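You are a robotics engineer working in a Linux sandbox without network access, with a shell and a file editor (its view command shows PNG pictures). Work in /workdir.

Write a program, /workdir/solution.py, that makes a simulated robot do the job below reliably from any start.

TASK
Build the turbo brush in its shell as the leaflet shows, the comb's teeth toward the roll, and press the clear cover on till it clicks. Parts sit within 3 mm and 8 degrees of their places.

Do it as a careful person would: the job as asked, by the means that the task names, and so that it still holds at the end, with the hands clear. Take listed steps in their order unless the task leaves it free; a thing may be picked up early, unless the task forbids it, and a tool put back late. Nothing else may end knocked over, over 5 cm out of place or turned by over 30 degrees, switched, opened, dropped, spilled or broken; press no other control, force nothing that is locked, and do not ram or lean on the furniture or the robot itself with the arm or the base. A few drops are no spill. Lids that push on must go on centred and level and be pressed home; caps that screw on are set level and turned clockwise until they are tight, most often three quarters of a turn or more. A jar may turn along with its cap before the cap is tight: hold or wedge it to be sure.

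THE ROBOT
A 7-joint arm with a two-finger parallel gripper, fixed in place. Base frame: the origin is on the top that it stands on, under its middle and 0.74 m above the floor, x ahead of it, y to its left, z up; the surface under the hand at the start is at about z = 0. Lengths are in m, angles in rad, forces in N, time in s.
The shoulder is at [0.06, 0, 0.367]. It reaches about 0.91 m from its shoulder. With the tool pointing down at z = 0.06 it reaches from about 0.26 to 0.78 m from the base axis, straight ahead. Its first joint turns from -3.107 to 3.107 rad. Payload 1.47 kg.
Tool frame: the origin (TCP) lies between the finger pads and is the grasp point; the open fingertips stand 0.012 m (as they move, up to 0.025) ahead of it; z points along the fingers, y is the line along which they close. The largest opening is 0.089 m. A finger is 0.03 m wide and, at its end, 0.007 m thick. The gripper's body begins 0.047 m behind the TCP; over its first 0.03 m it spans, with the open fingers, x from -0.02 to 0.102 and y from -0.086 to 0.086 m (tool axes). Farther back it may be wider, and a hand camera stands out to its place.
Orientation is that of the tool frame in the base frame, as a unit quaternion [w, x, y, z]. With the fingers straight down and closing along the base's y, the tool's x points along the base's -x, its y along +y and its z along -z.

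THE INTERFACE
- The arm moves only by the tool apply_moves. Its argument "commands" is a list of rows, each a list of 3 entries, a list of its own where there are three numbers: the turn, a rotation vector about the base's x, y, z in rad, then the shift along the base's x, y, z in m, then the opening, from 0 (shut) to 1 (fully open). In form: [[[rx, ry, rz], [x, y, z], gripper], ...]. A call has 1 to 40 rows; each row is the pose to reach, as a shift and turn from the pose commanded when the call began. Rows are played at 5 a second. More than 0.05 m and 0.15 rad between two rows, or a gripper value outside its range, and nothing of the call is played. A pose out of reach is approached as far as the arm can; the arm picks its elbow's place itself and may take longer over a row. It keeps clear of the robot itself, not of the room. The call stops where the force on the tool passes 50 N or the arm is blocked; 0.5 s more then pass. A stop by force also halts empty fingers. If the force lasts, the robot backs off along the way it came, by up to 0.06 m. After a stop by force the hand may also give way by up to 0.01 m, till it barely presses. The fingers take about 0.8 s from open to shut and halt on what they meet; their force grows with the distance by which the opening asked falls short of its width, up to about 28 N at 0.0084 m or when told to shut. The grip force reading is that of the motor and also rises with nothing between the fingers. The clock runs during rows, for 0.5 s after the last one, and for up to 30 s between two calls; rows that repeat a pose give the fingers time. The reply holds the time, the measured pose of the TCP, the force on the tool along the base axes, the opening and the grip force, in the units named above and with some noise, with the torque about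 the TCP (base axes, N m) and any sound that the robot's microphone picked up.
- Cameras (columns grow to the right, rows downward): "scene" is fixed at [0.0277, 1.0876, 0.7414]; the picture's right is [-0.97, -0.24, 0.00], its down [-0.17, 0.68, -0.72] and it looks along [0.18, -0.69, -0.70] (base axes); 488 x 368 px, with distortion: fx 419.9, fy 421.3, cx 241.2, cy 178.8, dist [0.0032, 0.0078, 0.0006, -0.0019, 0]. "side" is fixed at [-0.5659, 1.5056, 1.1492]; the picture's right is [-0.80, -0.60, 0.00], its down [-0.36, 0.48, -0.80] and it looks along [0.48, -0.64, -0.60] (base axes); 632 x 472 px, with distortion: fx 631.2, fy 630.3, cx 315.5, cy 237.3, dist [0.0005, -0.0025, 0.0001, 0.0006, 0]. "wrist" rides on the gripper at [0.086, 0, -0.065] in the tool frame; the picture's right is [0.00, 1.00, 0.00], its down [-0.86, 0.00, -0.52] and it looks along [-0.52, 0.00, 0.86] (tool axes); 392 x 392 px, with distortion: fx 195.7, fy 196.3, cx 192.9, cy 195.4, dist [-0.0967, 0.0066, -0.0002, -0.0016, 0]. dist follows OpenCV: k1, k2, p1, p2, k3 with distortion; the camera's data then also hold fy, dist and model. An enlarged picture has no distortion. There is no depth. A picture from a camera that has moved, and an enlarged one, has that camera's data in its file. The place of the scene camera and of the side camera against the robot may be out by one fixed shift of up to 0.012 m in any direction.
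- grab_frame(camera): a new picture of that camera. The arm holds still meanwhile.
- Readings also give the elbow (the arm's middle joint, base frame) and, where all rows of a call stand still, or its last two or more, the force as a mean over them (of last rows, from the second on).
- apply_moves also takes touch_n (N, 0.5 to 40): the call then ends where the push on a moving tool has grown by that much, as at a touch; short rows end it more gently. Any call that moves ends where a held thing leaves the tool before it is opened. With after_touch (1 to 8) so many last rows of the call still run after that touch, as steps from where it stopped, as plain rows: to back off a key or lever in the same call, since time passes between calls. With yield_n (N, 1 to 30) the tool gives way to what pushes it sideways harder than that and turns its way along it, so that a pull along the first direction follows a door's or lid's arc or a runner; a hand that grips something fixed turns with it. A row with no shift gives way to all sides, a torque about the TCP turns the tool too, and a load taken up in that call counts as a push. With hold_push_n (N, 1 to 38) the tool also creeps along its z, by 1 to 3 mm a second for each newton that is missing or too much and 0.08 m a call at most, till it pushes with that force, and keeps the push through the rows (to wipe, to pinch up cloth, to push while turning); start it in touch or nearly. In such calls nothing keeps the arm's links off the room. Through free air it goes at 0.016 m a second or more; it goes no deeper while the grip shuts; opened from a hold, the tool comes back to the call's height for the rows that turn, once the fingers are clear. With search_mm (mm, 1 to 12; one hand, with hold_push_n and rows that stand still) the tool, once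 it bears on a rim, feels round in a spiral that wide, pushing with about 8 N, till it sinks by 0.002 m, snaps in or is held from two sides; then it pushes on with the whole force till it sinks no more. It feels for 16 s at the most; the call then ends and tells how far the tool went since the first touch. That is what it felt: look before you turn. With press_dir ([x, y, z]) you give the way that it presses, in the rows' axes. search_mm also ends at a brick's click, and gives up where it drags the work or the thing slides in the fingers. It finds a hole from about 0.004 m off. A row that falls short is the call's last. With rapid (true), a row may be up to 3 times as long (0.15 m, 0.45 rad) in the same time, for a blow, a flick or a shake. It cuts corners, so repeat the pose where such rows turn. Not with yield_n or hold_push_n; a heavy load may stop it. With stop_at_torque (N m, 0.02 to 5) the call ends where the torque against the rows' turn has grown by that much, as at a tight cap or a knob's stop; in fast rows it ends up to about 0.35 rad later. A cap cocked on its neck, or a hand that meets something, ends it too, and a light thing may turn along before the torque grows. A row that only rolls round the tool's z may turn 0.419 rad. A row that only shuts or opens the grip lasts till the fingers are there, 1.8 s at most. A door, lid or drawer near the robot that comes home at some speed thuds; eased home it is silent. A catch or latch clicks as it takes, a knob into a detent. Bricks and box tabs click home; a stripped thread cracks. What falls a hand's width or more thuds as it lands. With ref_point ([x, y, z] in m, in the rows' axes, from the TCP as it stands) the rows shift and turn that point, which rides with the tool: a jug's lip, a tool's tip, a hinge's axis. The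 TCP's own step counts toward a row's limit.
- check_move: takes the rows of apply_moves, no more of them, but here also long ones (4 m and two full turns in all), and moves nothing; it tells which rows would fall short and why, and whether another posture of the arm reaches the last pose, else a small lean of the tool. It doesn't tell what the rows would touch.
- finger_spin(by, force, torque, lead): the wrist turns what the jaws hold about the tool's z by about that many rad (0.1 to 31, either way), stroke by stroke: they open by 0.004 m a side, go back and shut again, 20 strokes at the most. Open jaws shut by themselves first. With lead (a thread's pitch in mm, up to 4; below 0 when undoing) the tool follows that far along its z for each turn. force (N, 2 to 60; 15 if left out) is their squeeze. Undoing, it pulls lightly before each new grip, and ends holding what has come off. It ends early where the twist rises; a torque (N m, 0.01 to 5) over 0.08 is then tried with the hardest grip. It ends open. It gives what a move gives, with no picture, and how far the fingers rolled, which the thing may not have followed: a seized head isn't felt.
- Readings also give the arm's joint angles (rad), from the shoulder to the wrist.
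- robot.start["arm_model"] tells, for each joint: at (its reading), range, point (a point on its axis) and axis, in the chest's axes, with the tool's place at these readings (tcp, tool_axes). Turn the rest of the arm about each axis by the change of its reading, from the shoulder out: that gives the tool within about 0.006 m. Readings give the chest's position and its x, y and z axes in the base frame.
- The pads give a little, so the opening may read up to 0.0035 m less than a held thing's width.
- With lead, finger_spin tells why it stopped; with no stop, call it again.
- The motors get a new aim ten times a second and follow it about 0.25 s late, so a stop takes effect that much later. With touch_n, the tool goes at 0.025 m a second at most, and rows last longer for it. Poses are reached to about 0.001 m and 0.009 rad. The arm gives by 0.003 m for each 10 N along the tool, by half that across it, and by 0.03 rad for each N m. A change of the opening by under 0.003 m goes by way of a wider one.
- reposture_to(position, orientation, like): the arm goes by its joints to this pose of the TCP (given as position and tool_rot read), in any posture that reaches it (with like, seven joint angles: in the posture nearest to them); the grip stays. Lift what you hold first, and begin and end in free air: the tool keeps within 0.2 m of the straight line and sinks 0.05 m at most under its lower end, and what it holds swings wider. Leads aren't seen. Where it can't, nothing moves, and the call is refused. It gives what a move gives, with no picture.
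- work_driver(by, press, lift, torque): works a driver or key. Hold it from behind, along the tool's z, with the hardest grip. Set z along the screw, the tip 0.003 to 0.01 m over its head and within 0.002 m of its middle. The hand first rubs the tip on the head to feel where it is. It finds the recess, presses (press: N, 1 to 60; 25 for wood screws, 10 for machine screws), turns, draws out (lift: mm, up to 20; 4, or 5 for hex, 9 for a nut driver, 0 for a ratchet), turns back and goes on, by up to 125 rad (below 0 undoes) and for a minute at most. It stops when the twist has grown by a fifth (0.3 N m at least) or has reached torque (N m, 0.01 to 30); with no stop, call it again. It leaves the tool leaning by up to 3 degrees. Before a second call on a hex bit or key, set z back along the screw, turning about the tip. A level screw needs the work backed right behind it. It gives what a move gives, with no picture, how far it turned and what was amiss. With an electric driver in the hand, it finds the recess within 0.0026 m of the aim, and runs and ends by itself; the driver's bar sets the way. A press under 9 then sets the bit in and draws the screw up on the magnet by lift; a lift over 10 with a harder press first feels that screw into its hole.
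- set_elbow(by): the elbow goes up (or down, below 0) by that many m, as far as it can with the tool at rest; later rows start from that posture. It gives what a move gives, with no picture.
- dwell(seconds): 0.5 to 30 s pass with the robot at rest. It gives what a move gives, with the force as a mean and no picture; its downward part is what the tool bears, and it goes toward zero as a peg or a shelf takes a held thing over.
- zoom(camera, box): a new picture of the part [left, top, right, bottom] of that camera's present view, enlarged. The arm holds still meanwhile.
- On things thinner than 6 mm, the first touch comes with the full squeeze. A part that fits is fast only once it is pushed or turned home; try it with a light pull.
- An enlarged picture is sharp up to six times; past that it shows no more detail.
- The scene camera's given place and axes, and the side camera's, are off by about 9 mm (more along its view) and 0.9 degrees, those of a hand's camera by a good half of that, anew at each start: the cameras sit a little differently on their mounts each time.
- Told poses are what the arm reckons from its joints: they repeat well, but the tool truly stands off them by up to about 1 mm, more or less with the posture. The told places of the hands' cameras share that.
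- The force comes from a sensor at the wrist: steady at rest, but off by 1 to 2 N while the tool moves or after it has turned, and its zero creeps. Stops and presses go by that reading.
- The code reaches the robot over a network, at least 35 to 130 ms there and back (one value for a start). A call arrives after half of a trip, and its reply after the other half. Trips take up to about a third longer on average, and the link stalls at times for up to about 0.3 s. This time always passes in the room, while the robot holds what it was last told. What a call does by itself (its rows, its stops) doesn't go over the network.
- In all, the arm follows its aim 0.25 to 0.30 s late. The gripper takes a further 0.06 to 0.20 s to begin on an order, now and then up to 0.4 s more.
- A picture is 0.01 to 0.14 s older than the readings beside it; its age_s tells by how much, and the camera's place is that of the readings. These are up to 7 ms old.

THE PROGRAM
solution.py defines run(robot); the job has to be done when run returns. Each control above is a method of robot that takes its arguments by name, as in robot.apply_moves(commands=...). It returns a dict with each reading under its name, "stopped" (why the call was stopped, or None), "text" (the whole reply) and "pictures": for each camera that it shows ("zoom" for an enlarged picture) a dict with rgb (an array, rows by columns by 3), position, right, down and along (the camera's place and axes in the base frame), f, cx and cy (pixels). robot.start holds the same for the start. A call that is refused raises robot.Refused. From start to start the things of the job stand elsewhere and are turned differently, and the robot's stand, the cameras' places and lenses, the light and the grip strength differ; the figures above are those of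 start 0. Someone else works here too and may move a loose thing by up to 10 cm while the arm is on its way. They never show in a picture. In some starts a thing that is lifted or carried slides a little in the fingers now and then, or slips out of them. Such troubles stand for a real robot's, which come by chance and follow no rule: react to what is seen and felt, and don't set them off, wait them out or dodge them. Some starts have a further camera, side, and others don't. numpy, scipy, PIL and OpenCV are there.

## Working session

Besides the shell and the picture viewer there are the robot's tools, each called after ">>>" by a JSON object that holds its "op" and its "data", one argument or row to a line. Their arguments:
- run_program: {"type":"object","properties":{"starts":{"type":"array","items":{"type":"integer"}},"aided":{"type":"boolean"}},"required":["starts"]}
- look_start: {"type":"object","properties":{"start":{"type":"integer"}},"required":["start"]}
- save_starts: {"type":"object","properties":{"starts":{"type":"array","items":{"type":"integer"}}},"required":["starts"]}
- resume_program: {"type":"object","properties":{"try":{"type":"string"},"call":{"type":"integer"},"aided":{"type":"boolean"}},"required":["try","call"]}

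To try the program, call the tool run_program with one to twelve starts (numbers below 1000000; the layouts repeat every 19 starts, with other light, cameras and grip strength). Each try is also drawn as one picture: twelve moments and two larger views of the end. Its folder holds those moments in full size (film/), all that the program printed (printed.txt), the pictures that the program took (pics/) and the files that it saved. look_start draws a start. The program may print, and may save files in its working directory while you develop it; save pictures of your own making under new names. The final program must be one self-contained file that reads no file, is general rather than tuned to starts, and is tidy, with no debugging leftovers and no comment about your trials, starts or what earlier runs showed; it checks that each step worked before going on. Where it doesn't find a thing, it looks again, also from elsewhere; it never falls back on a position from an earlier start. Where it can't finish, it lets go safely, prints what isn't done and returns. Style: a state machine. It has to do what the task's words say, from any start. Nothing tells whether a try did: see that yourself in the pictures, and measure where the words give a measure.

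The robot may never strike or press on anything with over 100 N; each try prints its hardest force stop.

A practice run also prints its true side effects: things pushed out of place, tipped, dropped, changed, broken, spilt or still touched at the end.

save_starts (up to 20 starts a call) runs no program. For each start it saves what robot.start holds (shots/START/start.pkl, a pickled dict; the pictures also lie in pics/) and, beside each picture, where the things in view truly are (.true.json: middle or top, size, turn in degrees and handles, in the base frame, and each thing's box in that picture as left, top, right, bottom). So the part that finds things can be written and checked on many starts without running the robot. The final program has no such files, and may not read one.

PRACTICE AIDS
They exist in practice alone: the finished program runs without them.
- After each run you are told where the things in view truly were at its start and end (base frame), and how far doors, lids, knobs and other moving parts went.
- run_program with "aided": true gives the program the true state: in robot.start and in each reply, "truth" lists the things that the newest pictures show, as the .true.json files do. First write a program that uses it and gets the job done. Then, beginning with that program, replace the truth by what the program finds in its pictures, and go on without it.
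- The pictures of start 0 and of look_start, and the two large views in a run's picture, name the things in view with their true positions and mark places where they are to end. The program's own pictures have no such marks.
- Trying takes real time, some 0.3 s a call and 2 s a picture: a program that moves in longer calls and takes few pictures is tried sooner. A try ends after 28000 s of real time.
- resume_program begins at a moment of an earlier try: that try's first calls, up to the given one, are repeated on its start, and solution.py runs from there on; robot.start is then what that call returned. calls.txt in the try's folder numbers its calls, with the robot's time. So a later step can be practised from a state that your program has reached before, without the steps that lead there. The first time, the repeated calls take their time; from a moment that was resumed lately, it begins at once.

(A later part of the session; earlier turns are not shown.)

```bash
cd /workdir/dev; wc -l src/*.py dbg.py; cat src/00_head.py src/10_geometry.py src/20_models.py
```

```text
   20 src/00_head.py
  224 src/10_geometry.py
   94 src/20_models.py
  323 src/30_vision.py
  192 src/40_arm.py
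  200 src/50_plan.py
  146 src/60_scene.py
  292 src/70_job.py
   84 dbg.py
 1575 total
"""Builds the turbo brush in its shell and presses the clear cover on.

Every thing of the job is a model made of convex solids. The hand camera finds each one by its
colours and edges; a planner picks a grip that clears the surroundings both where the part lies and
where it goes. A state machine takes the parts in the leaflet's order and checks each step by touch
and by sight.

Lengths are in mm and poses are 4 x 4 matrices; only the class Arm speaks the robot's units.
"""
import collections
import contextlib
import enum
import functools
import itertools

import cv2
import numpy as np
from scipy.ndimage import gaussian_filter1d
from scipy.spatial import ConvexHull, KDTree
from scipy.spatial.transform import Rotation


# ---------------------------------------------------------------------------------------------
# Poses and solids
# ---------------------------------------------------------------------------------------------

def shift(x=0.0, y=0.0, z=0.0):
    pose = np.eye(4)
    pose[:3, 3] = x, y, z
    return pose


def turn(axis, degrees):
    """Rotation about the axis 'x', 'y' or 'z'."""
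    i, j = {'x': (1, 2), 'y': (2, 0), 'z': (0, 1)}[axis]
    cos, sin = np.cos(np.radians(degrees)), np.sin(np.radians(degrees))
    pose = np.eye(4)
    pose[i, i], pose[i, j], pose[j, i], pose[j, j] = cos, -sin, sin, cos
    return pose


def twist(step):
    """Pose of a shift and a rotation vector, given as six numbers."""
    pose = shift(*step[:3])
    pose[:3, :3] = Rotation.from_rotvec(step[3:]).as_matrix()
    return pose


def untwist(pose):
    return np.r_[pose[:3, 3], Rotation.from_matrix(pose[:3, :3]).as_rotvec()]


def inverse(pose):
    result = np.eye(4)
    result[:3, :3] = pose[:3, :3].T
    result[:3, 3] = -pose[:3, 3] @ pose[:3, :3]
    return result


def carry(pose, points):
    return np.asarray(points, float) @ pose[:3, :3].T + pose[:3, 3]


def unit(vectors):
    return vectors / np.maximum(np.linalg.norm(vectors, axis=-1, keepdims=True), 1e-9)


def thinned(items, most):
    return items[np.linspace(0, len(items) - 1, min(most, len(items))).astype(int)]


def heading(pose):
    """Direction of the pose's x axis, seen from above, in degrees."""
    return np.degrees(np.arctan2(pose[1, 0], pose[0, 0]))


def box(xs, ys, zs):
    return np.array(list(itertools.product(xs, ys, zs)), float)


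def prism(axis, ends, outline):
    """A convex outline drawn out along an axis; it lists the two other coordinates in order."""
    return np.vstack([np.insert(np.array(outline, float), 'xyz'.index(axis), end, axis=1) for end in ends])


def rod(axis, ends, diameter, sides=20):
    angles = np.arange(sides) * 2 * np.pi / sides
    radius = diameter / 2 * (1 + (np.pi / sides) ** 2 / 6)
    return prism(axis, ends, radius * np.c_[np.cos(angles), np.sin(angles)])


def both_sides(solids, axis='x'):
    """The solids and their mirror images."""
    sign = np.where(np.arange(3) == 'xyz'.index(axis), -1, 1)
    return list(solids) + [solid * sign for solid in solids]


def moved(pose, solids):
    return [carry(pose, solid) for solid in solids]


def inset(path, depth):
    """The open path, moved to its left by depth."""
    along = unit(np.diff(np.array(path, float), axis=0))
    left = np.c_[-along[:, 1], along[:, 0]]
    before, after = np.vstack([left[:1], left]), np.vstack([left, left[-1:]])
    return path + depth * (before + after) / (1 + (before * after).sum(1))[:, None]


def walls(path, profile):
    """Solids that follow the path with a cross-section of (depth to the left, height) corners."""
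    rings = [np.insert(inset(path, depth), 2, height, axis=1) for depth, height in profile]
    return [np.vstack([ring[i:i + 2] for ring in rings]) for i in range(len(path) - 1)]


class Model:
    """A union of coloured convex solids, with points sampled along its edges and over its faces.

    The colour named first is its main one; alike are the turns that leave it as it is."""

    def __init__(self, step, alike=(np.eye(4),), **solids_by_colour):
        self.step, self.main_colour = step, next(iter(solids_by_colour))
        self.alike, self.spins = np.array(alike), len(alike) > 2
        self.solids = [solid for solids in solids_by_colour.values() for solid in solids]
        self.colours = np.array([colour for colour, solids in solids_by_colour.items() for _ in solids])
        self.corners = np.vstack(self.solids)
        self.centre = (self.corners.min(0) + self.corners.max(0)) / 2
        self.radius = np.linalg.norm(self.corners - self.centre, axis=1).max()
        self.balls = np.array([np.r_[solid.mean(0), np.linalg.norm(solid - solid.mean(0), axis=1).max()]
                               for solid in self.solids])
        self.planes, edges, faces = zip(*(self._sample(index) for index in range(len(self.solids))))
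        self.first_plane = np.cumsum([0] + [len(planes) for planes in self.planes[:-1]])
        self.all_planes = np.vstack(self.planes)
        self.edges = self._true_edges(np.vstack(edges), np.repeat(self.colours, [len(e) for e in edges]))
        self.sharp = (self.edges[:, 2] * self.edges[:, 3]).sum(1) < 0.9
        skin = np.vstack(faces)
        exposed = self.distance(skin[:, 0] + 0.2 * skin[:, 1]) > 0
        self.skin = skin[exposed]
        self.skin_colour = np.repeat(self.colours, [len(f) for f in faces])[exposed]
        self.cloud = np.vstack([self.skin[:, 0], self.edges[self.sharp, 0]])

    def _sample(self, index):
        """Planes of a solid, its edge samples (point, direction, two normals, two ways across the
        faces) and its face samples (point, normal)."""
        solid = self.solids[index]
        hull = ConvexHull(solid)
        face = (np.abs(hull.equations[:, None] - hull.equations).max(2) < 1e-3).argmax(1)
        normals = hull.equations[:, :3]
        edges, faces = [], []
        for i, k in itertools.product(range(len(face)), range(3)):
            j = hull.neighbors[i, k]
            if face[i] < face[j]:
                start, end = solid[np.delete(hull.simplices[i], k)]
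                along = unit(end - start)
                across = np.cross(along, normals[[i, j]])
                across *= np.sign((across * normals[[j, i]]).sum(1))[:, None]
                count = int(np.ceil(np.linalg.norm(end - start) / self.step))
                edges += [[start + (end - start) * (n + 0.5) / count, along, normals[i], normals[j], *across]
                          for n in range(count)]
        triangles = solid[hull.simplices]
        sides = triangles[:, 1:] - triangles[:, :1]
        area = np.linalg.norm(np.cross(sides[:, 0], sides[:, 1]), axis=1) / 2
        count = int(area.sum() / self.step ** 2 / 2) + 4
        which = np.searchsorted(np.cumsum(area), (np.arange(count) + 0.5) / count * area.sum())
        mix = np.outer(np.arange(count), [0.7549, 0.5698]) % 1
        mix = np.where(mix.sum(1, keepdims=True) > 1, 1 - mix, mix)
        faces = np.stack([triangles[which, 0] + (mix[:, :, None] * sides[which]).sum(1), normals[which]], 1)
        return hull.equations[np.unique(face)], np.array(edges), faces

    def _true_edges(self, edges, colours):
        """Leaves out the edges that are buried, and the seams where like-coloured faces run on."""
        point = edges[:, 0]
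        keep = np.zeros(len(edges), bool)
        for side in (0, 1):
            keep |= self.distance(point - 0.1 * edges[:, 4 + side] + 0.05 * edges[:, 2 + side]) > 0
        for side in (0, 1):
            beyond, out = point + 0.3 * edges[:, 4 + side], 0.1 * edges[:, 2 + side]
            under = self._distances(beyond - out)
            keep &= ~((under.min(1) < 0) & (self.colours[under.argmin(1)] == colours)
                      & (self.distance(beyond + out) > 0) & ((edges[:, 2] * edges[:, 3]).sum(1) < 0.9))
        return edges[keep]

    def _distances(self, points):
        heights = points @ self.all_planes[:, :3].T + self.all_planes[:, 3]
        return np.maximum.reduceat(heights, self.first_plane, axis=1)

    def distance(self, points):
        """A lower bound of the distance of each point from the model; negative inside it."""
        return self._distances(points).min(1)

    def nearest_alike(self, pose, other):
        """The pose that looks like the first and is turned least against the second."""
        twins = pose @ self.alike
        return twins[(twins[:, :3, :3] * other[:3, :3]).sum((1, 2)).argmax()]

    def apart(self, pose, other):
        """How far two poses are apart, in mm and in degrees."""
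        step = inverse(other) @ self.nearest_alike(pose, other)
        cosine = step[0, 0] if self.spins else (np.trace(step[:3, :3]) - 1) / 2
        return np.linalg.norm(carry(step, self.centre) - self.centre), np.degrees(np.arccos(np.clip(cosine, -1, 1)))

    def hides(self, points, eye):
        """Which points the model hides from the eye."""
        rays = points - eye
        lengths = np.linalg.norm(rays, axis=1)
        rays = rays / lengths[:, None]
        to_balls = self.balls[:, :3] - eye
        near = (to_balls ** 2).sum(1) - (rays @ to_balls.T) ** 2 < self.balls[:, 3] ** 2
        hidden = np.zeros(len(points), bool)
        for index in np.flatnonzero(near.any(0) & (self.colours != 'clear')):
            chosen = np.flatnonzero(near[:, index] & ~hidden)
            planes = self.planes[index]
            rate = rays[chosen] @ planes[:, :3].T + 1e-12
            crossing = -(planes[:, :3] @ eye + planes[:, 3] + 0.03) / rate
            enter = np.where(rate < 0, crossing, 0).max(1)
            leave = np.where(rate > 0, crossing, np.inf).min(1)
            hidden[chosen] = enter < np.minimum(leave, lengths[chosen] - 0.2)
        return hidden

    def outline(self, eye):
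        """Points and directions of the edges that face the eye."""
        facing = (self.edges[:, 2:4] * (eye - self.edges[:, :1])).sum(2) > 0
        return self.edges[np.where(self.sharp, facing.any(1), facing.sum(1) == 1), :2]


class Body:
    """A model in a pose: in the base frame, or in the tool frame while it is held."""

    def __init__(self, model, pose, held=False):
        self.model, self.pose, self.held = model, pose, held

    def pose_in(self, view):
        return view.tool @ self.pose if self.held else self.pose

    @property
    def middle(self):
        return carry(self.pose, self.model.centre)

    @property
    def corners(self):
        return carry(self.pose, self.model.corners)

    def distance(self, points):
        return self.model.distance(carry(inverse(self.pose), points))


# ---------------------------------------------------------------------------------------------
# The things of the job and the robot's hand. The shell's y points to its neck, z = 0 is the table.
# ---------------------------------------------------------------------------------------------

def fork(thickness, width, notch, foot, seat, top, chamfer):
    """An upright with a notch for an axle along x."""
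    ends = (-thickness / 2, thickness / 2)
    prong = [(notch / 2, foot), (width / 2, foot), (width / 2, top), (notch / 2 + chamfer, top), (notch / 2, top - 3)]
    return both_sides([prism('x', ends, prong)], 'y') + [box(ends, (-notch / 2, notch / 2), (foot, seat))]


def comb_holder(foot):
    cheek = prism('x', (45.4, 50.5), [(2, foot), (4.5, foot), (4.5, foot + 13), (3.3, foot + 13), (2, foot + 10.3)])
    return both_sides([cheek], 'y') + [box((50.5, 53.5), (-4.5, 4.5), (foot, foot + 13))]


def neck_cradle(foot, top):
    """A trough along y."""
    ends = (-18.8, 18.8)
    cheek = prism('y', ends, [(7.3, foot), (21.9, foot), (21.9, top), (18.8, top), (7.3, top - 11.5)])
    return both_sides([cheek]) + [box((-7.3, 7.3), ends, (foot, top - 11.5))]


def make_shell():
    path = np.array([(0, -82), (78, -82), (86, -74), (86, 10), (36, 54), (21.9, 54)])
    inner = inset(path, 6.25)
    half = walls(path, [(0, 9), (0, 21), (4.5, 21), (4.5, 9)]) + walls(path, [(4.5, 9), (4.5, 26.9), (6.25, 26.9), (6.25, 9)])
    half += [prism('z', (9, 13), [*inner[:3], (79.75, -59), (0, -59)]), box((61.15, 79.75), (-59, -33), (9, 13)),
             prism('z', (9, 13), [(0, -33), (79.75, -33), *inner[3:5], (0, inner[4, 1])])]
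    socket = (both_sides([prism('y', (-10.9, 10.9), [(4.3, 13), (6.2, 13), (6.2, 20), (4.3, 18)])])
              + both_sides([prism('x', (-6.2, 6.2), [(8.4, 13), (10.9, 13), (10.9, 20), (8.4, 17.5)])], 'y'))
    half += moved(shift(67.3, -46), socket) + moved(shift(0, -69), comb_holder(13))
    solids = both_sides(half) + moved(shift(0, 63.15), neck_cradle(9, 28.9)) + [box((-19.7, 19.7), (37.3, 39.1), (13, 16.8))]
    for x, y in (-67, -16), (-45.5, -16), (-45.5, 11), (22.8, 11):
        solids += moved(shift(x, y), fork(4, 12.7, 6.8, 13, 32.7, 42, 1.75))
    return Model(3.0, dark=solids)


def make_cover():
    path = np.array([(0, -68), (78, -68), (86, -60), (86, 24), (36, 68), (23, 68)])
    roof = (30.6, 31.8, 44.8, 44)
    dome = [(side * x, y, z) for (x, y), top in zip(path[1:], roof) for side in (-1, 1) for z in (6, top)]
    handle = prism('x', (-6.8, 6.8), [(-25.3, 37.2), (17.7, 43.8), (13.7, 58), (-21.8, 58)])
    return Model(3.0, purple=[handle], clear=[np.array(dome)], rim=both_sides(walls(path, [(0, 0), (0, 6), (2.2, 6), (2.2, 0)])))


def finger_reach(gap):
    """How far the fingertips stand ahead of the tool's origin."""
    return np.sqrt(55 ** 2 - (gap / 2 - 9) ** 2) - 29.9


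@functools.lru_cache(maxsize=None)
def hand_model(gap):
    """The fingers at this opening, their links and the gripper's body, in the tool frame."""
    y, z = gap / 2, finger_reach(gap)
    finger = [box((-15.5, 15.5), (y, y + 7.4), (z - 39, z)), box((-9, 9), (y, y + 14.3), (z - 39, z - 9)),
              prism('x', (-15.5, 15.5), [(y + 2, z - 39), (y + 14, z - 39), (y + 18, z - 46), (27, -78), (13, -78)]),
              prism('x', (-9, 9), [(y + 14, z - 39), (y + 34, z - 57), (y + 42, z - 70), (45, -95), (20, -76)])]
    housing = np.vstack([box((-20, 20), (-42, 42), (-47,)), box((-37, 37), (-50, 50), (-85, -150))])
    return Model(12.0, dark=both_sides(finger, 'y') + [housing, box((-60, -37), (-17, 17), (-120, -80))],
                 clear=[box((70, 102), (-17, 17), (-100, -47)), box((30, 80), (-8, 8), (-150, -90)), rod('z', (-290, -150), 96, 8)])


SPINS = [turn('x', angle) for angle in range(0, 360, 10)]
SHELL = make_shell()
SHELL_BOARD = Model(4.0, wood=[box((-99.8, 99.8), (-97.8, 95.7), (0, 8.6))],
                    white=both_sides([box((86.7, 96.4), (-65.9, 7.8), (8.6, 17.5))])
                    + [box((-29.8, 29.8), (-92.5, -82.7), (8.6, 17.5)), box((-18, 18), (82.2, 91.8), (8.6, 17.5))])
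SHELL_ON_BOARD = Model(4.0, dark=SHELL.solids, wood=SHELL_BOARD.solids[:1], white=SHELL_BOARD.solids[1:])
AXLE_BOARD = Model(4.0, wood=[box((-85, 85), (-130, 130), (0, 9))] + moved(shift(36, 81), neck_cradle(9, 28))
                   + [solid for x, y in ((-67.3, -95), (67.3, -95), (-31.2, -15), (37.2, -15), (-55.7, 75), (-34.2, 75))
                      for solid in moved(shift(x, y), fork(4, 12.7, 6.8, 9, 31, 37, 1.75))])
COMB_BOARD = Model(4.0, dark=[box((-75, 75), (-78, 22), (0, 9))] + both_sides(comb_holder(9)))
WALL = Model(200.0, clear=[box((-900, 1200), (445, 900), (0, 1200))])
LEAFLET = Model(15.0, white=[prism('x', (-210, 210), [(-96, 0), (96, 265), (96, 0)])])
STAND = Model(8.0, dark=[box((-140, 139), (-130, 216), (68, 103)), rod('z', (0, 68), 220),
                         carry(shift(-85, 160), rod('z', (103, 600), 70, 8))],
              white=moved(shift(60), [rod('z', (103, 116), 130), rod('z', (116, 240), 104), rod('z', (240, 430), 190)]))

BLOCK = Model(1.2, [np.eye(4), turn('z', 180)], brass=fork(8, 16, 6.7, 0, 12, 25, 2.8))
COMB = Model(1.8, red=[box((-49.8, 49.8), (-1.5, 1.5), (0, 30))]
             + [prism('x', (x - 1.1, x + 1.1), [(1, 12.3), (5.3, 15), (1, 22.5)]) for x in range(-40, 41, 5)])
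ROLL = Model(2.0, SPINS, purple=[rod('x', (-48.1, -45), 32.1, 28), rod('x', (-45, 56.9), 21, 24),
                                 rod('x', (56.9, 60), 32.1, 28), rod('x', (60, 63.1), 10.8, 16)],
             white=[rod('x', (-60.1, -52), 27.2), rod('x', (-63.1, -48), 10.8, 16)], steel=[rod('x', (-73.8, 73.8), 5.8, 16)])
GEAR = Model(1.5, SPINS + [turn('z', 180) @ spin for spin in SPINS],
             orange=[rod('x', (-8.35, 8.35), 10.8, 16), rod('x', (-4, 4), 37.6, 32)], steel=[rod('x', (-14.6, 14.6), 5.8, 16)])
TURBINE = Model(2.0, SPINS, green=[rod('x', (-26.4, -22.3), 10.8, 16), rod('x', (0.3, 32.4), 42.9, 32), rod('x', (32.4, 36.4), 10.8, 16)],
                brass=[rod('x', (-43.6, -35.6), 19.3)], steel=[rod('x', (-35.6, 44.4), 5.8, 16)])
NECK = Model(2.0, SPINS, grey=[rod('x', (-33, -28.7), 41, 32), rod('x', (-28.7, 33), 35, 32)],
             mark=[rod('x', (-33.1, 33.1), 30, 32)] + [rod('x', (x, x + 1.3), 35.6, 32) for x in (19, 23, 27)])
COVER = make_cover()
```

```bash
cd /workdir/dev; cat src/30_vision.py
```

```text
# ---------------------------------------------------------------------------------------------
# Fitting models to pictures
# ---------------------------------------------------------------------------------------------

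ANYWHERE, ON_LEVEL = (10, 10, 10, 15, 15, 15), (10, 10, 0.02, 0.02, 0.02, 10)
NEUTRAL = np.array([0.17, -0.1])
# log(red / green), log(blue / green) and log brightness against the table's, then their spreads:
# along the way from neutral to that tint, across it, and in brightness.
PALETTE = {'table': (0.0, 0.0, -0.1, 0.04, 0.025, 0.5), 'clear': (0.15, 0.04, -0.1, 0.03, 0.035, 0.35),
           'dark': (0.15, -0.06, -0.7, 0.035, 0.035, 0.4), 'grey': (0.155, -0.07, 0.22, 0.02, 0.02, 0.3),
           'white': (0.19, -0.135, 0.4, 0.025, 0.025, 0.45), 'wood': (0.37, -0.43, -0.05, 0.08, 0.035, 0.45),
           'brass': (0.36, -0.76, -0.35, 0.22, 0.08, 0.5), 'orange': (0.82, -0.85, -0.55, 0.25, 0.16, 0.5),
           'red': (1.05, -0.11, -0.8, 0.28, 0.07, 0.5), 'purple': (0.5, 0.5, -0.55, 0.22, 0.08, 0.5),
           'green': (-0.48, -0.76, -0.9, 0.28, 0.2, 0.55)}


class Optics:
    """What is known of the hand camera: how it sits off its told place, and the table's colour in it."""

    def __init__(self):
        self.error, self.table = np.eye(4), None


class View:
    """An undistorted picture, the camera that took it, and the hand as it stood then."""

    def __init__(self, picture, optics, tool=None, hand=None):
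        self.image = picture['rgb'].astype(np.float32)
        self.size = np.array(self.image.shape[1::-1])
        self.focal, self.middle = picture['f'], np.array([picture['cx'], picture['cy']])
        self.told = told_camera(picture)
        self.optics, self.tool, self.hands = optics, tool, [hand] * (hand is not None)

    @property
    def camera(self):
        return self.told @ self.optics.error

    def colours(self):
        """For each colour of the palette, how likely each pixel is to show it, from 0 to 255."""
        logs = np.log((cv2.GaussianBlur(self.image, (0, 0), 1.0) + 8) / (self.optics.table + 8).astype(np.float32))
        red, blue, light = logs[..., 0] - logs[..., 1], logs[..., 2] - logs[..., 1], logs.mean(2)
        odds = {}
        for name, (mean_red, mean_blue, mean_light, along, across, shade) in PALETTE.items():
            cos, sin = unit(np.array([mean_red, mean_blue]) - NEUTRAL).tolist()
            r, b = red - mean_red, blue - mean_blue
            misfit = ((cos * r + sin * b) / along) ** 2 + ((cos * b - sin * r) / across) ** 2 + ((light - mean_light) / shade) ** 2
            odds[name] = (1 + misfit / 8) ** -5.5 / (along * across) ** 0.5
        total = sum(odds.values()) + 0.02
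        return {name: (255 * odds[name] / total).astype(np.uint8) for name in odds}

    def open_pixels(self, bodies):
        """1 for the pixels that neither the hand nor one of the bodies covers, else 0."""
        mask = np.ones(self.image.shape[:2], np.uint8)
        for body in bodies + self.hands:
            for solid, colour in zip(body.model.solids, body.model.colours):
                pixels, depth = self.project(carry(body.pose_in(self), solid))
                if colour != 'clear' and depth.max() > 20:
                    cv2.fillConvexPoly(mask, cv2.convexHull(np.clip(pixels, -3e4, 3e4).astype(np.int32)), 0)
        return cv2.erode(mask, np.ones((5, 5), np.uint8))

    def project(self, points):
        local = carry(inverse(self.camera), points)
        depth = np.maximum(local[..., 2], 1.0)
        return local[..., :2] / depth[..., None] * self.focal + self.middle, depth

    def on_level(self, pixels, height):
        """Where the rays through the pixels meet a level plane."""
        camera = self.camera
        rays = (np.asarray(pixels) - self.middle) / self.focal @ camera[:3, :2].T + camera[:3, 2]
        return camera[:3, 3] + rays * (height - camera[2, 3]) / np.minimum(rays[..., 2:], -1e-3)

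    def sees(self, points, bodies, margin=3):
        """Which points lie in the picture with neither the hand nor one of the bodies in front."""
        pixels, _ = self.project(points)
        seen = np.all((pixels > margin) & (pixels < self.size - 1 - margin), axis=1)
        for body in bodies + self.hands:
            if seen.any():
                back = inverse(body.pose_in(self))
                seen[seen] = ~body.model.hides(carry(back, points[seen]), carry(back, self.camera[:3, 3]))
        return seen

    def edges_of(self, body, others):
        """The body's visible edge points, their pixels, the picture's normals there, and mm per pixel."""
        pose = body.pose_in(self)
        outline = body.model.outline(carry(inverse(pose), self.camera[:3, 3]))
        points, along = carry(pose, outline[:, 0]), outline[:, 1] @ pose[:3, :3].T
        seen = self.sees(points, [body] + others)
        points, along = points[seen], along[seen]
        pixels, depth = self.project(points)
        tangent = unit(self.project(points + 0.1 * along)[0] - pixels)
        return points, pixels, tangent[:, ::-1] * [1, -1], depth / self.focal

    def edges_near(self, pixels, normals, span):
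        """The four clearest edges on a line across each pixel: their offsets and clearness, 0 to 1."""
        steps = np.arange(-span, span + 1)
        line = pixels[:, None] + steps[:, None] * normals[:, None]
        sideways = 1.5 * normals[:, None, ::-1] * [1, -1]
        profile = sum(sample(self.image, line + k * sideways) for k in (-1, 0, 1)) / 3
        slope = np.linalg.norm(gaussian_filter1d(profile, 1.0, axis=1, order=1, mode='nearest'), axis=2)
        before, here, after = slope[:, :-2], slope[:, 1:-1], slope[:, 2:]
        contrast = np.where((here > before) & (here >= after), here / np.sqrt(profile[:, 1:-1].mean(2) + 20), 0)
        offsets = steps[1:-1] + (after - before) / np.maximum(4 * here - 2 * (before + after), 1e-6)
        best = np.argsort(-contrast, axis=1)[:, :4]
        contrast = np.take_along_axis(contrast, best, 1)
        clearness = contrast ** 4 / (contrast ** 4 + 0.25 ** 4) * np.minimum(0.5 + contrast / 3, 1)
        return np.where(contrast > 0, np.take_along_axis(offsets, best, 1), 0), clearness


def told_camera(picture):
    pose = shift(*1000 * np.array(picture['position']))
    axes = np.array([picture['right'], picture['down'], picture['along']]).T
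    pose[:3, :3] = Rotation.from_matrix(axes).as_matrix()
    return pose


def stitch(pictures):
    """One picture out of overlapping enlargements that were taken from the same place."""
    spans = np.array([(np.array([(0, 0), np.subtract(p['rgb'].shape[1::-1], 1)]) - (p['cx'], p['cy'])) / p['f'] for p in pictures])
    low, high = spans[:, 0].min(0), spans[:, 1].max(0)
    low = np.where(spans[:, 0] < low + 0.35, spans[:, 0], -np.inf).max(0)
    high = np.where(spans[:, 1] > high - 0.35, spans[:, 1], np.inf).min(0)
    focal = 0.9 * max(picture['f'] for picture in pictures)
    rgb = np.zeros((*((high - low) * focal).astype(int)[::-1], 3), np.uint8)
    for picture, span in sorted(zip(pictures, spans), key=lambda pair: pair[0]['f']):
        scale = np.c_[np.eye(2) * focal / picture['f'], (span[0] - low) * focal]
        cv2.warpAffine(picture['rgb'], scale, rgb.shape[1::-1], rgb, cv2.INTER_CUBIC, cv2.BORDER_TRANSPARENT)
    return {**pictures[0], 'rgb': rgb, 'f': focal, 'cx': -low[0] * focal, 'cy': -low[1] * focal}


def table_colour(views):
    """The colour of the table, which is the bluest large area in the pictures."""
    colours = np.vstack([cv2.resize(view.image, None, fx=0.1, fy=0.1, interpolation=cv2.INTER_AREA).reshape(-1, 3) for view in views])
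    colours = colours[colours.min(1) > 30]
    tints = np.log((colours[:, [0, 2]] + 8) / (colours[:, [1]] + 8))
    chosen = np.argsort(tints[:, 1] - tints[:, 0])[int(0.85 * len(tints)):]
    for _ in range(4):
        chosen = np.linalg.norm(tints - np.median(tints[chosen], axis=0), axis=1) < 0.06
    return np.exp(np.insert(np.median(tints[chosen], axis=0), 1, 0)) * (np.median(colours[chosen, 1]) + 8) - 8


def sample(image, pixels, border=cv2.BORDER_REPLICATE):
    return cv2.remap(image, pixels.astype(np.float32), None, cv2.INTER_LINEAR, borderMode=border)


def edge_terms(view, body, others, reach):
    """For each visible edge point: how it moves across its edge with the body's pose and with the
    camera's, the picture's edges within reach (all in mm), their clearness and the blur."""
    points, pixels, normals, scale = view.edges_of(body, others)
    if len(points) < 4:
        return None
    offsets, clearness = view.edges_near(pixels, normals, int(np.clip(reach / np.median(scale), 2, 50)) + 2)
    camera = view.camera
    local = carry(inverse(camera), points)
    across = np.c_[normals, -(normals * local[:, :2]).sum(1) / local[:, 2]]
    to_body = inverse(body.pose_in(view)) @ camera
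    by_body = across @ to_body[:3, :3].T
    rates = np.c_[by_body, np.cross(carry(to_body, local), by_body), -across, -np.cross(local, across)]
    return rates, offsets * scale[:, None], clearness, np.hypot(0.2, 0.6 * scale)


def refine(bodies, views, others=(), reach=3.0, doubt=None, camera_doubt=None):
    """Moves the bodies till their edges lie on those of the pictures.

    doubt tells for each body how far off its present pose may be (three shifts and three turns
    about its own axes, in mm and degrees). With camera_doubt the camera's error is fitted too."""
    count = 6 * len(bodies)
    doubts = np.array(list(doubt or [ANYWHERE] * len(bodies)) + [camera_doubt or (1e-6,) * 6], float)
    doubts[[index for index, body in enumerate(bodies) if body.model.spins], 3] = 0.01
    stiffness = (doubts * [1, 1, 1, *[np.pi / 180] * 3]).ravel() ** -2.0
    total = np.zeros(count + 6)
    for width in np.geomspace(reach, 0.5, int(np.log2(reach / 0.5) * 1.3) + 2):
        rows = []
        for view, (index, body) in itertools.product(views, enumerate(bodies)):
            terms = edge_terms(view, body, [other for other in [*bodies, *others] if other is not body], width * 1.5)
            if terms:
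                rates = np.zeros((len(terms[0]), count + 6))
                rates[:, 6 * index:6 * index + 6], rates[:, count:] = terms[0][:, :6], terms[0][:, 6:]
                rows.append((rates, *terms[1:], np.full(len(rates), body.model.step / 8)))
        if not rows:
            return
        rates, offsets, clearness, blur, share = (np.concatenate(column) for column in zip(*rows))
        step = np.zeros(count + 6)
        for spread in np.geomspace(width / 1.5, width / 4, 6):
            sigma = np.hypot(spread, blur)
            match = clearness * np.exp(-0.5 * ((offsets - (rates @ step)[:, None]) / sigma[:, None]) ** 2)
            match *= (share / sigma ** 2 / (match.sum(1) + 0.25))[:, None]
            step = np.linalg.solve((rates.T * match.sum(1)) @ rates + np.diag(stiffness),
                                   rates.T @ (match * offsets).sum(1) - stiffness * total)
        total += step
        for index, body in enumerate(bodies):
            body.pose = body.pose @ twist(step[6 * index:6 * index + 6])
        if camera_doubt:
            views[0].optics.error = views[0].optics.error @ twist(step[count:])


def edge_support(body, views, others=()):
    """The share of the body's visible edges that the pictures bear out."""
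    hits = [0.0] * (int(body.model.sharp.sum()) // 25 + 5)
    for view in views:
        terms = edge_terms(view, body, [other for other in others if other is not body], 1.0)
        if terms:
            _, offsets, clearness, blur = terms
            hits += list((clearness * np.exp(-0.5 * (offsets / (1.5 * blur[:, None])) ** 2)).max(1))
    return float(np.mean(hits))


def colour_support(body, views, others=()):
    """The share of the body's visible faces of its main colour that the pictures show in that colour."""
    model, hits, weights = body.model, [0.0], [5.0]
    skin = thinned(model.skin[model.skin_colour == model.main_colour], 400)
    for view in views:
        pose = body.pose_in(view)
        points = carry(pose, skin[:, 0])
        facing = (unit(view.camera[:3, 3] - points) * (skin[:, 1] @ pose[:3, :3].T)).sum(1)
        seen = (facing > 0.2) & view.sees(points, [body] + [other for other in others if other is not body])
        if seen.any():
            hits += list(sample(view.colours[model.main_colour], view.project(points[None, seen])[0])[0] / 255)
            weights += list(facing[seen])
    return float(np.average(hits, weights=weights))


def likeness(body, views, others=()):
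    return edge_support(body, views, others) * min(1.0, colour_support(body, views, others) / 0.6)


def colour_peaks(model, beliefs, middle, radius, heights):
    """Points where several views agree on a patch of the model's main colour, the best first."""
    size = 0.8 * np.ptp(model.skin[model.skin_colour == model.main_colour, 0], axis=0).max()
    cell = max(2.0, size / 12)
    steps = np.arange(-radius, radius, cell)
    grid = np.stack(np.meshgrid(heights, middle[1] + steps, middle[0] + steps, indexing='ij')[::-1], -1)
    total, count = np.zeros(grid.shape[:3], np.float32), np.full(grid.shape[:3], 0.3, np.float32)
    for view, belief in beliefs:
        for level, points in enumerate(grid):
            shown = sample(belief[model.main_colour], view.project(points)[0], cv2.BORDER_CONSTANT)
            total[level] += (shown + 0.5) * (shown != 0)
            count[level] += shown != 0
    near, far = (np.array([cv2.GaussianBlur(level, (0, 0), blur * size / cell) for level in total / count]) for blur in (0.3, 0.9))
    strength, level = (near - far).max(0), (near - far).argmax(0)
    rows, columns = np.nonzero((strength == cv2.dilate(strength, np.ones((13, 13)))) & (strength > max(0.04, 0.25 * strength.max())))
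    order = np.argsort(-strength[rows, columns])
    return grid[level[rows, columns], rows, columns][order]


def colour_fit(model, poses, beliefs, steps, level):
    """Shifts and turns each pose till the model covers most of its own colours; gives the best first."""
    chosen = thinned(np.flatnonzero(np.isin(model.skin_colour, list(PALETTE)) & (model.skin[:, 1, 2] > (-0.5 if level else -2))), 260)
    skin, colours = model.skin[chosen].astype(np.float32), model.skin_colour[chosen]
    lowest = -(model.corners @ poses[:, 2, :3].T).min(0)
    for step in steps:
        points, normals = (skin[:, k] @ poses[:, :3, :3].transpose(0, 2, 1) for k in (0, 1))
        ways = np.stack([*np.eye(3)[:, None, None] + 0 * points, np.cross((0, 0, 1 / model.radius), points)], 1)
        points = points + poses[:, None, :3, 3]
        trials = points[:, None] + step * np.concatenate([ways, -ways, 0 * ways[:, :1]], 1)
        scores = np.zeros((len(poses), 9))
        for view, belief in beliefs:
            facing = np.maximum((unit(view.camera[:3, 3] - points) * normals).sum(2), 0)
            pixels = view.project(trials)[0].reshape(-1, len(skin), 2)
            for colour in set(colours):
                shown = sample(belief[colour], pixels[:, colours == colour], cv2.BORDER_CONSTANT)
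                scores += (shown.reshape(*scores.shape, -1) * facing[:, None, colours == colour]).sum(2)
        ahead, back, here = scores[:, :4], scores[:, 4:8], scores[:, 8:]
        moves = step * np.clip((ahead - back) / np.maximum(4 * here - 2 * (ahead + back), 1e-3), -1, 1) * (1, 1, not level, 1)
        poses[:, :3, 3] += moves[:, :3]
        poses[:, :3, :3] = Rotation.from_rotvec(moves[:, 3:] * (0, 0, 1 / model.radius)).as_matrix() @ poses[:, :3, :3]
        poses[:, 2, 3] = np.maximum(poses[:, 2, 3], lowest)
    return poses[np.argsort(-scores.max(1))]


def settle(body, views, others, doubt=ANYWHERE, reach=4.0):
    """Refines the body and gives its likeness. Teeth, ribs and bristles fit in several places, so it tries those too."""
    others = [other for other in others if other is not body]
    refine([body], views, others, reach, [doubt])
    best = likeness(body, views, others)
    jolts = [shift(4.5), shift(-4.5)] + [turn(axis, angle) for axis in 'yz' for angle in (7, -7) if doubt[3 + 'xyz'.index(axis)] > 1]
    for jolt in jolts + jolts[:2] if body.model.radius > 30 else ():
        trial = Body(body.model, body.pose @ jolt, body.held)
        refine([trial], views, others, 2.5, [doubt])
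        score = likeness(trial, views, others)
        if score > best + 0.01:
            body.pose, best = trial.pose, score
    return best


def search(model, rests, views, middle, radius, known, hiding, level=False):
    """The likeliest body of that model near middle, and its likeness.

    rests are the ways in which it may lie, known the other bodies, and hiding those of them whose
    pixels tell nothing of it. A level body stands flat on the table."""
    beliefs = []
    for view in views:
        mask = view.open_pixels(hiding).astype(np.float32)
        beliefs.append((view, {colour: (view.colours[colour] / np.float32(255) - 0.5) * mask
                               for colour in set(model.colours) & set(PALETTE)}))
    patch = model.skin[model.skin_colour == model.main_colour, 0].mean(0)
    stride, doubt, found = min(model.radius / 3, 16), ON_LEVEL if level else ANYWHERE, []

    def weigh(pose):
        body = Body(model, pose)
        refine([body], views, known, max(5.0, model.radius / 10), [np.minimum(doubt, (10, 10, 10, *0.5 + 15 * np.abs(pose[2, :3])))])
        return body, likeness(body, views, known)

    for peak in colour_peaks(model, beliefs, middle, radius, [patch[2]] if level else [6, 18, 30, 42])[:5]:
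        poses = np.array([turn('z', yaw) @ rest for rest in rests for yaw in range(0, 360, 20)])
        poses[:, :3, 3] = peak - poses[:, :3, :3] @ patch
        seeing, distinct = [pair for pair in beliefs if pair[0].sees(peak[None], [], -60)[0]], []
        for pose in colour_fit(model, poses, seeing, [stride] * (6 if level else 3) + [stride / 2] * 2, level):
            if len(distinct) < 2 * len(rests) and all(model.apart(pose, other)[1] > 25 or abs(pose[2, 0] - other[2, 0]) > 0.1
                                                      for other in distinct):
                distinct.append(pose)
        poses = colour_fit(model, np.array(distinct), seeing, np.geomspace(stride, 1, 8), level)
        if colour_support(Body(model, poses[0]), views, known) > 0.3:
            found += map(weigh, poses)
    if not found:
        return None, 0.0
    best = max(found, key=lambda pair: pair[1])[0]
    settle(best, views, known, doubt)
    middle = carry(best.pose, model.centre)
    twin = Body(model, shift(*middle) @ turn('z', 180) @ shift(*-middle) @ best.pose)
    return max(((body, settle(body, views, known, doubt)) for body in (best, twin)), key=lambda pair: pair[1])
```

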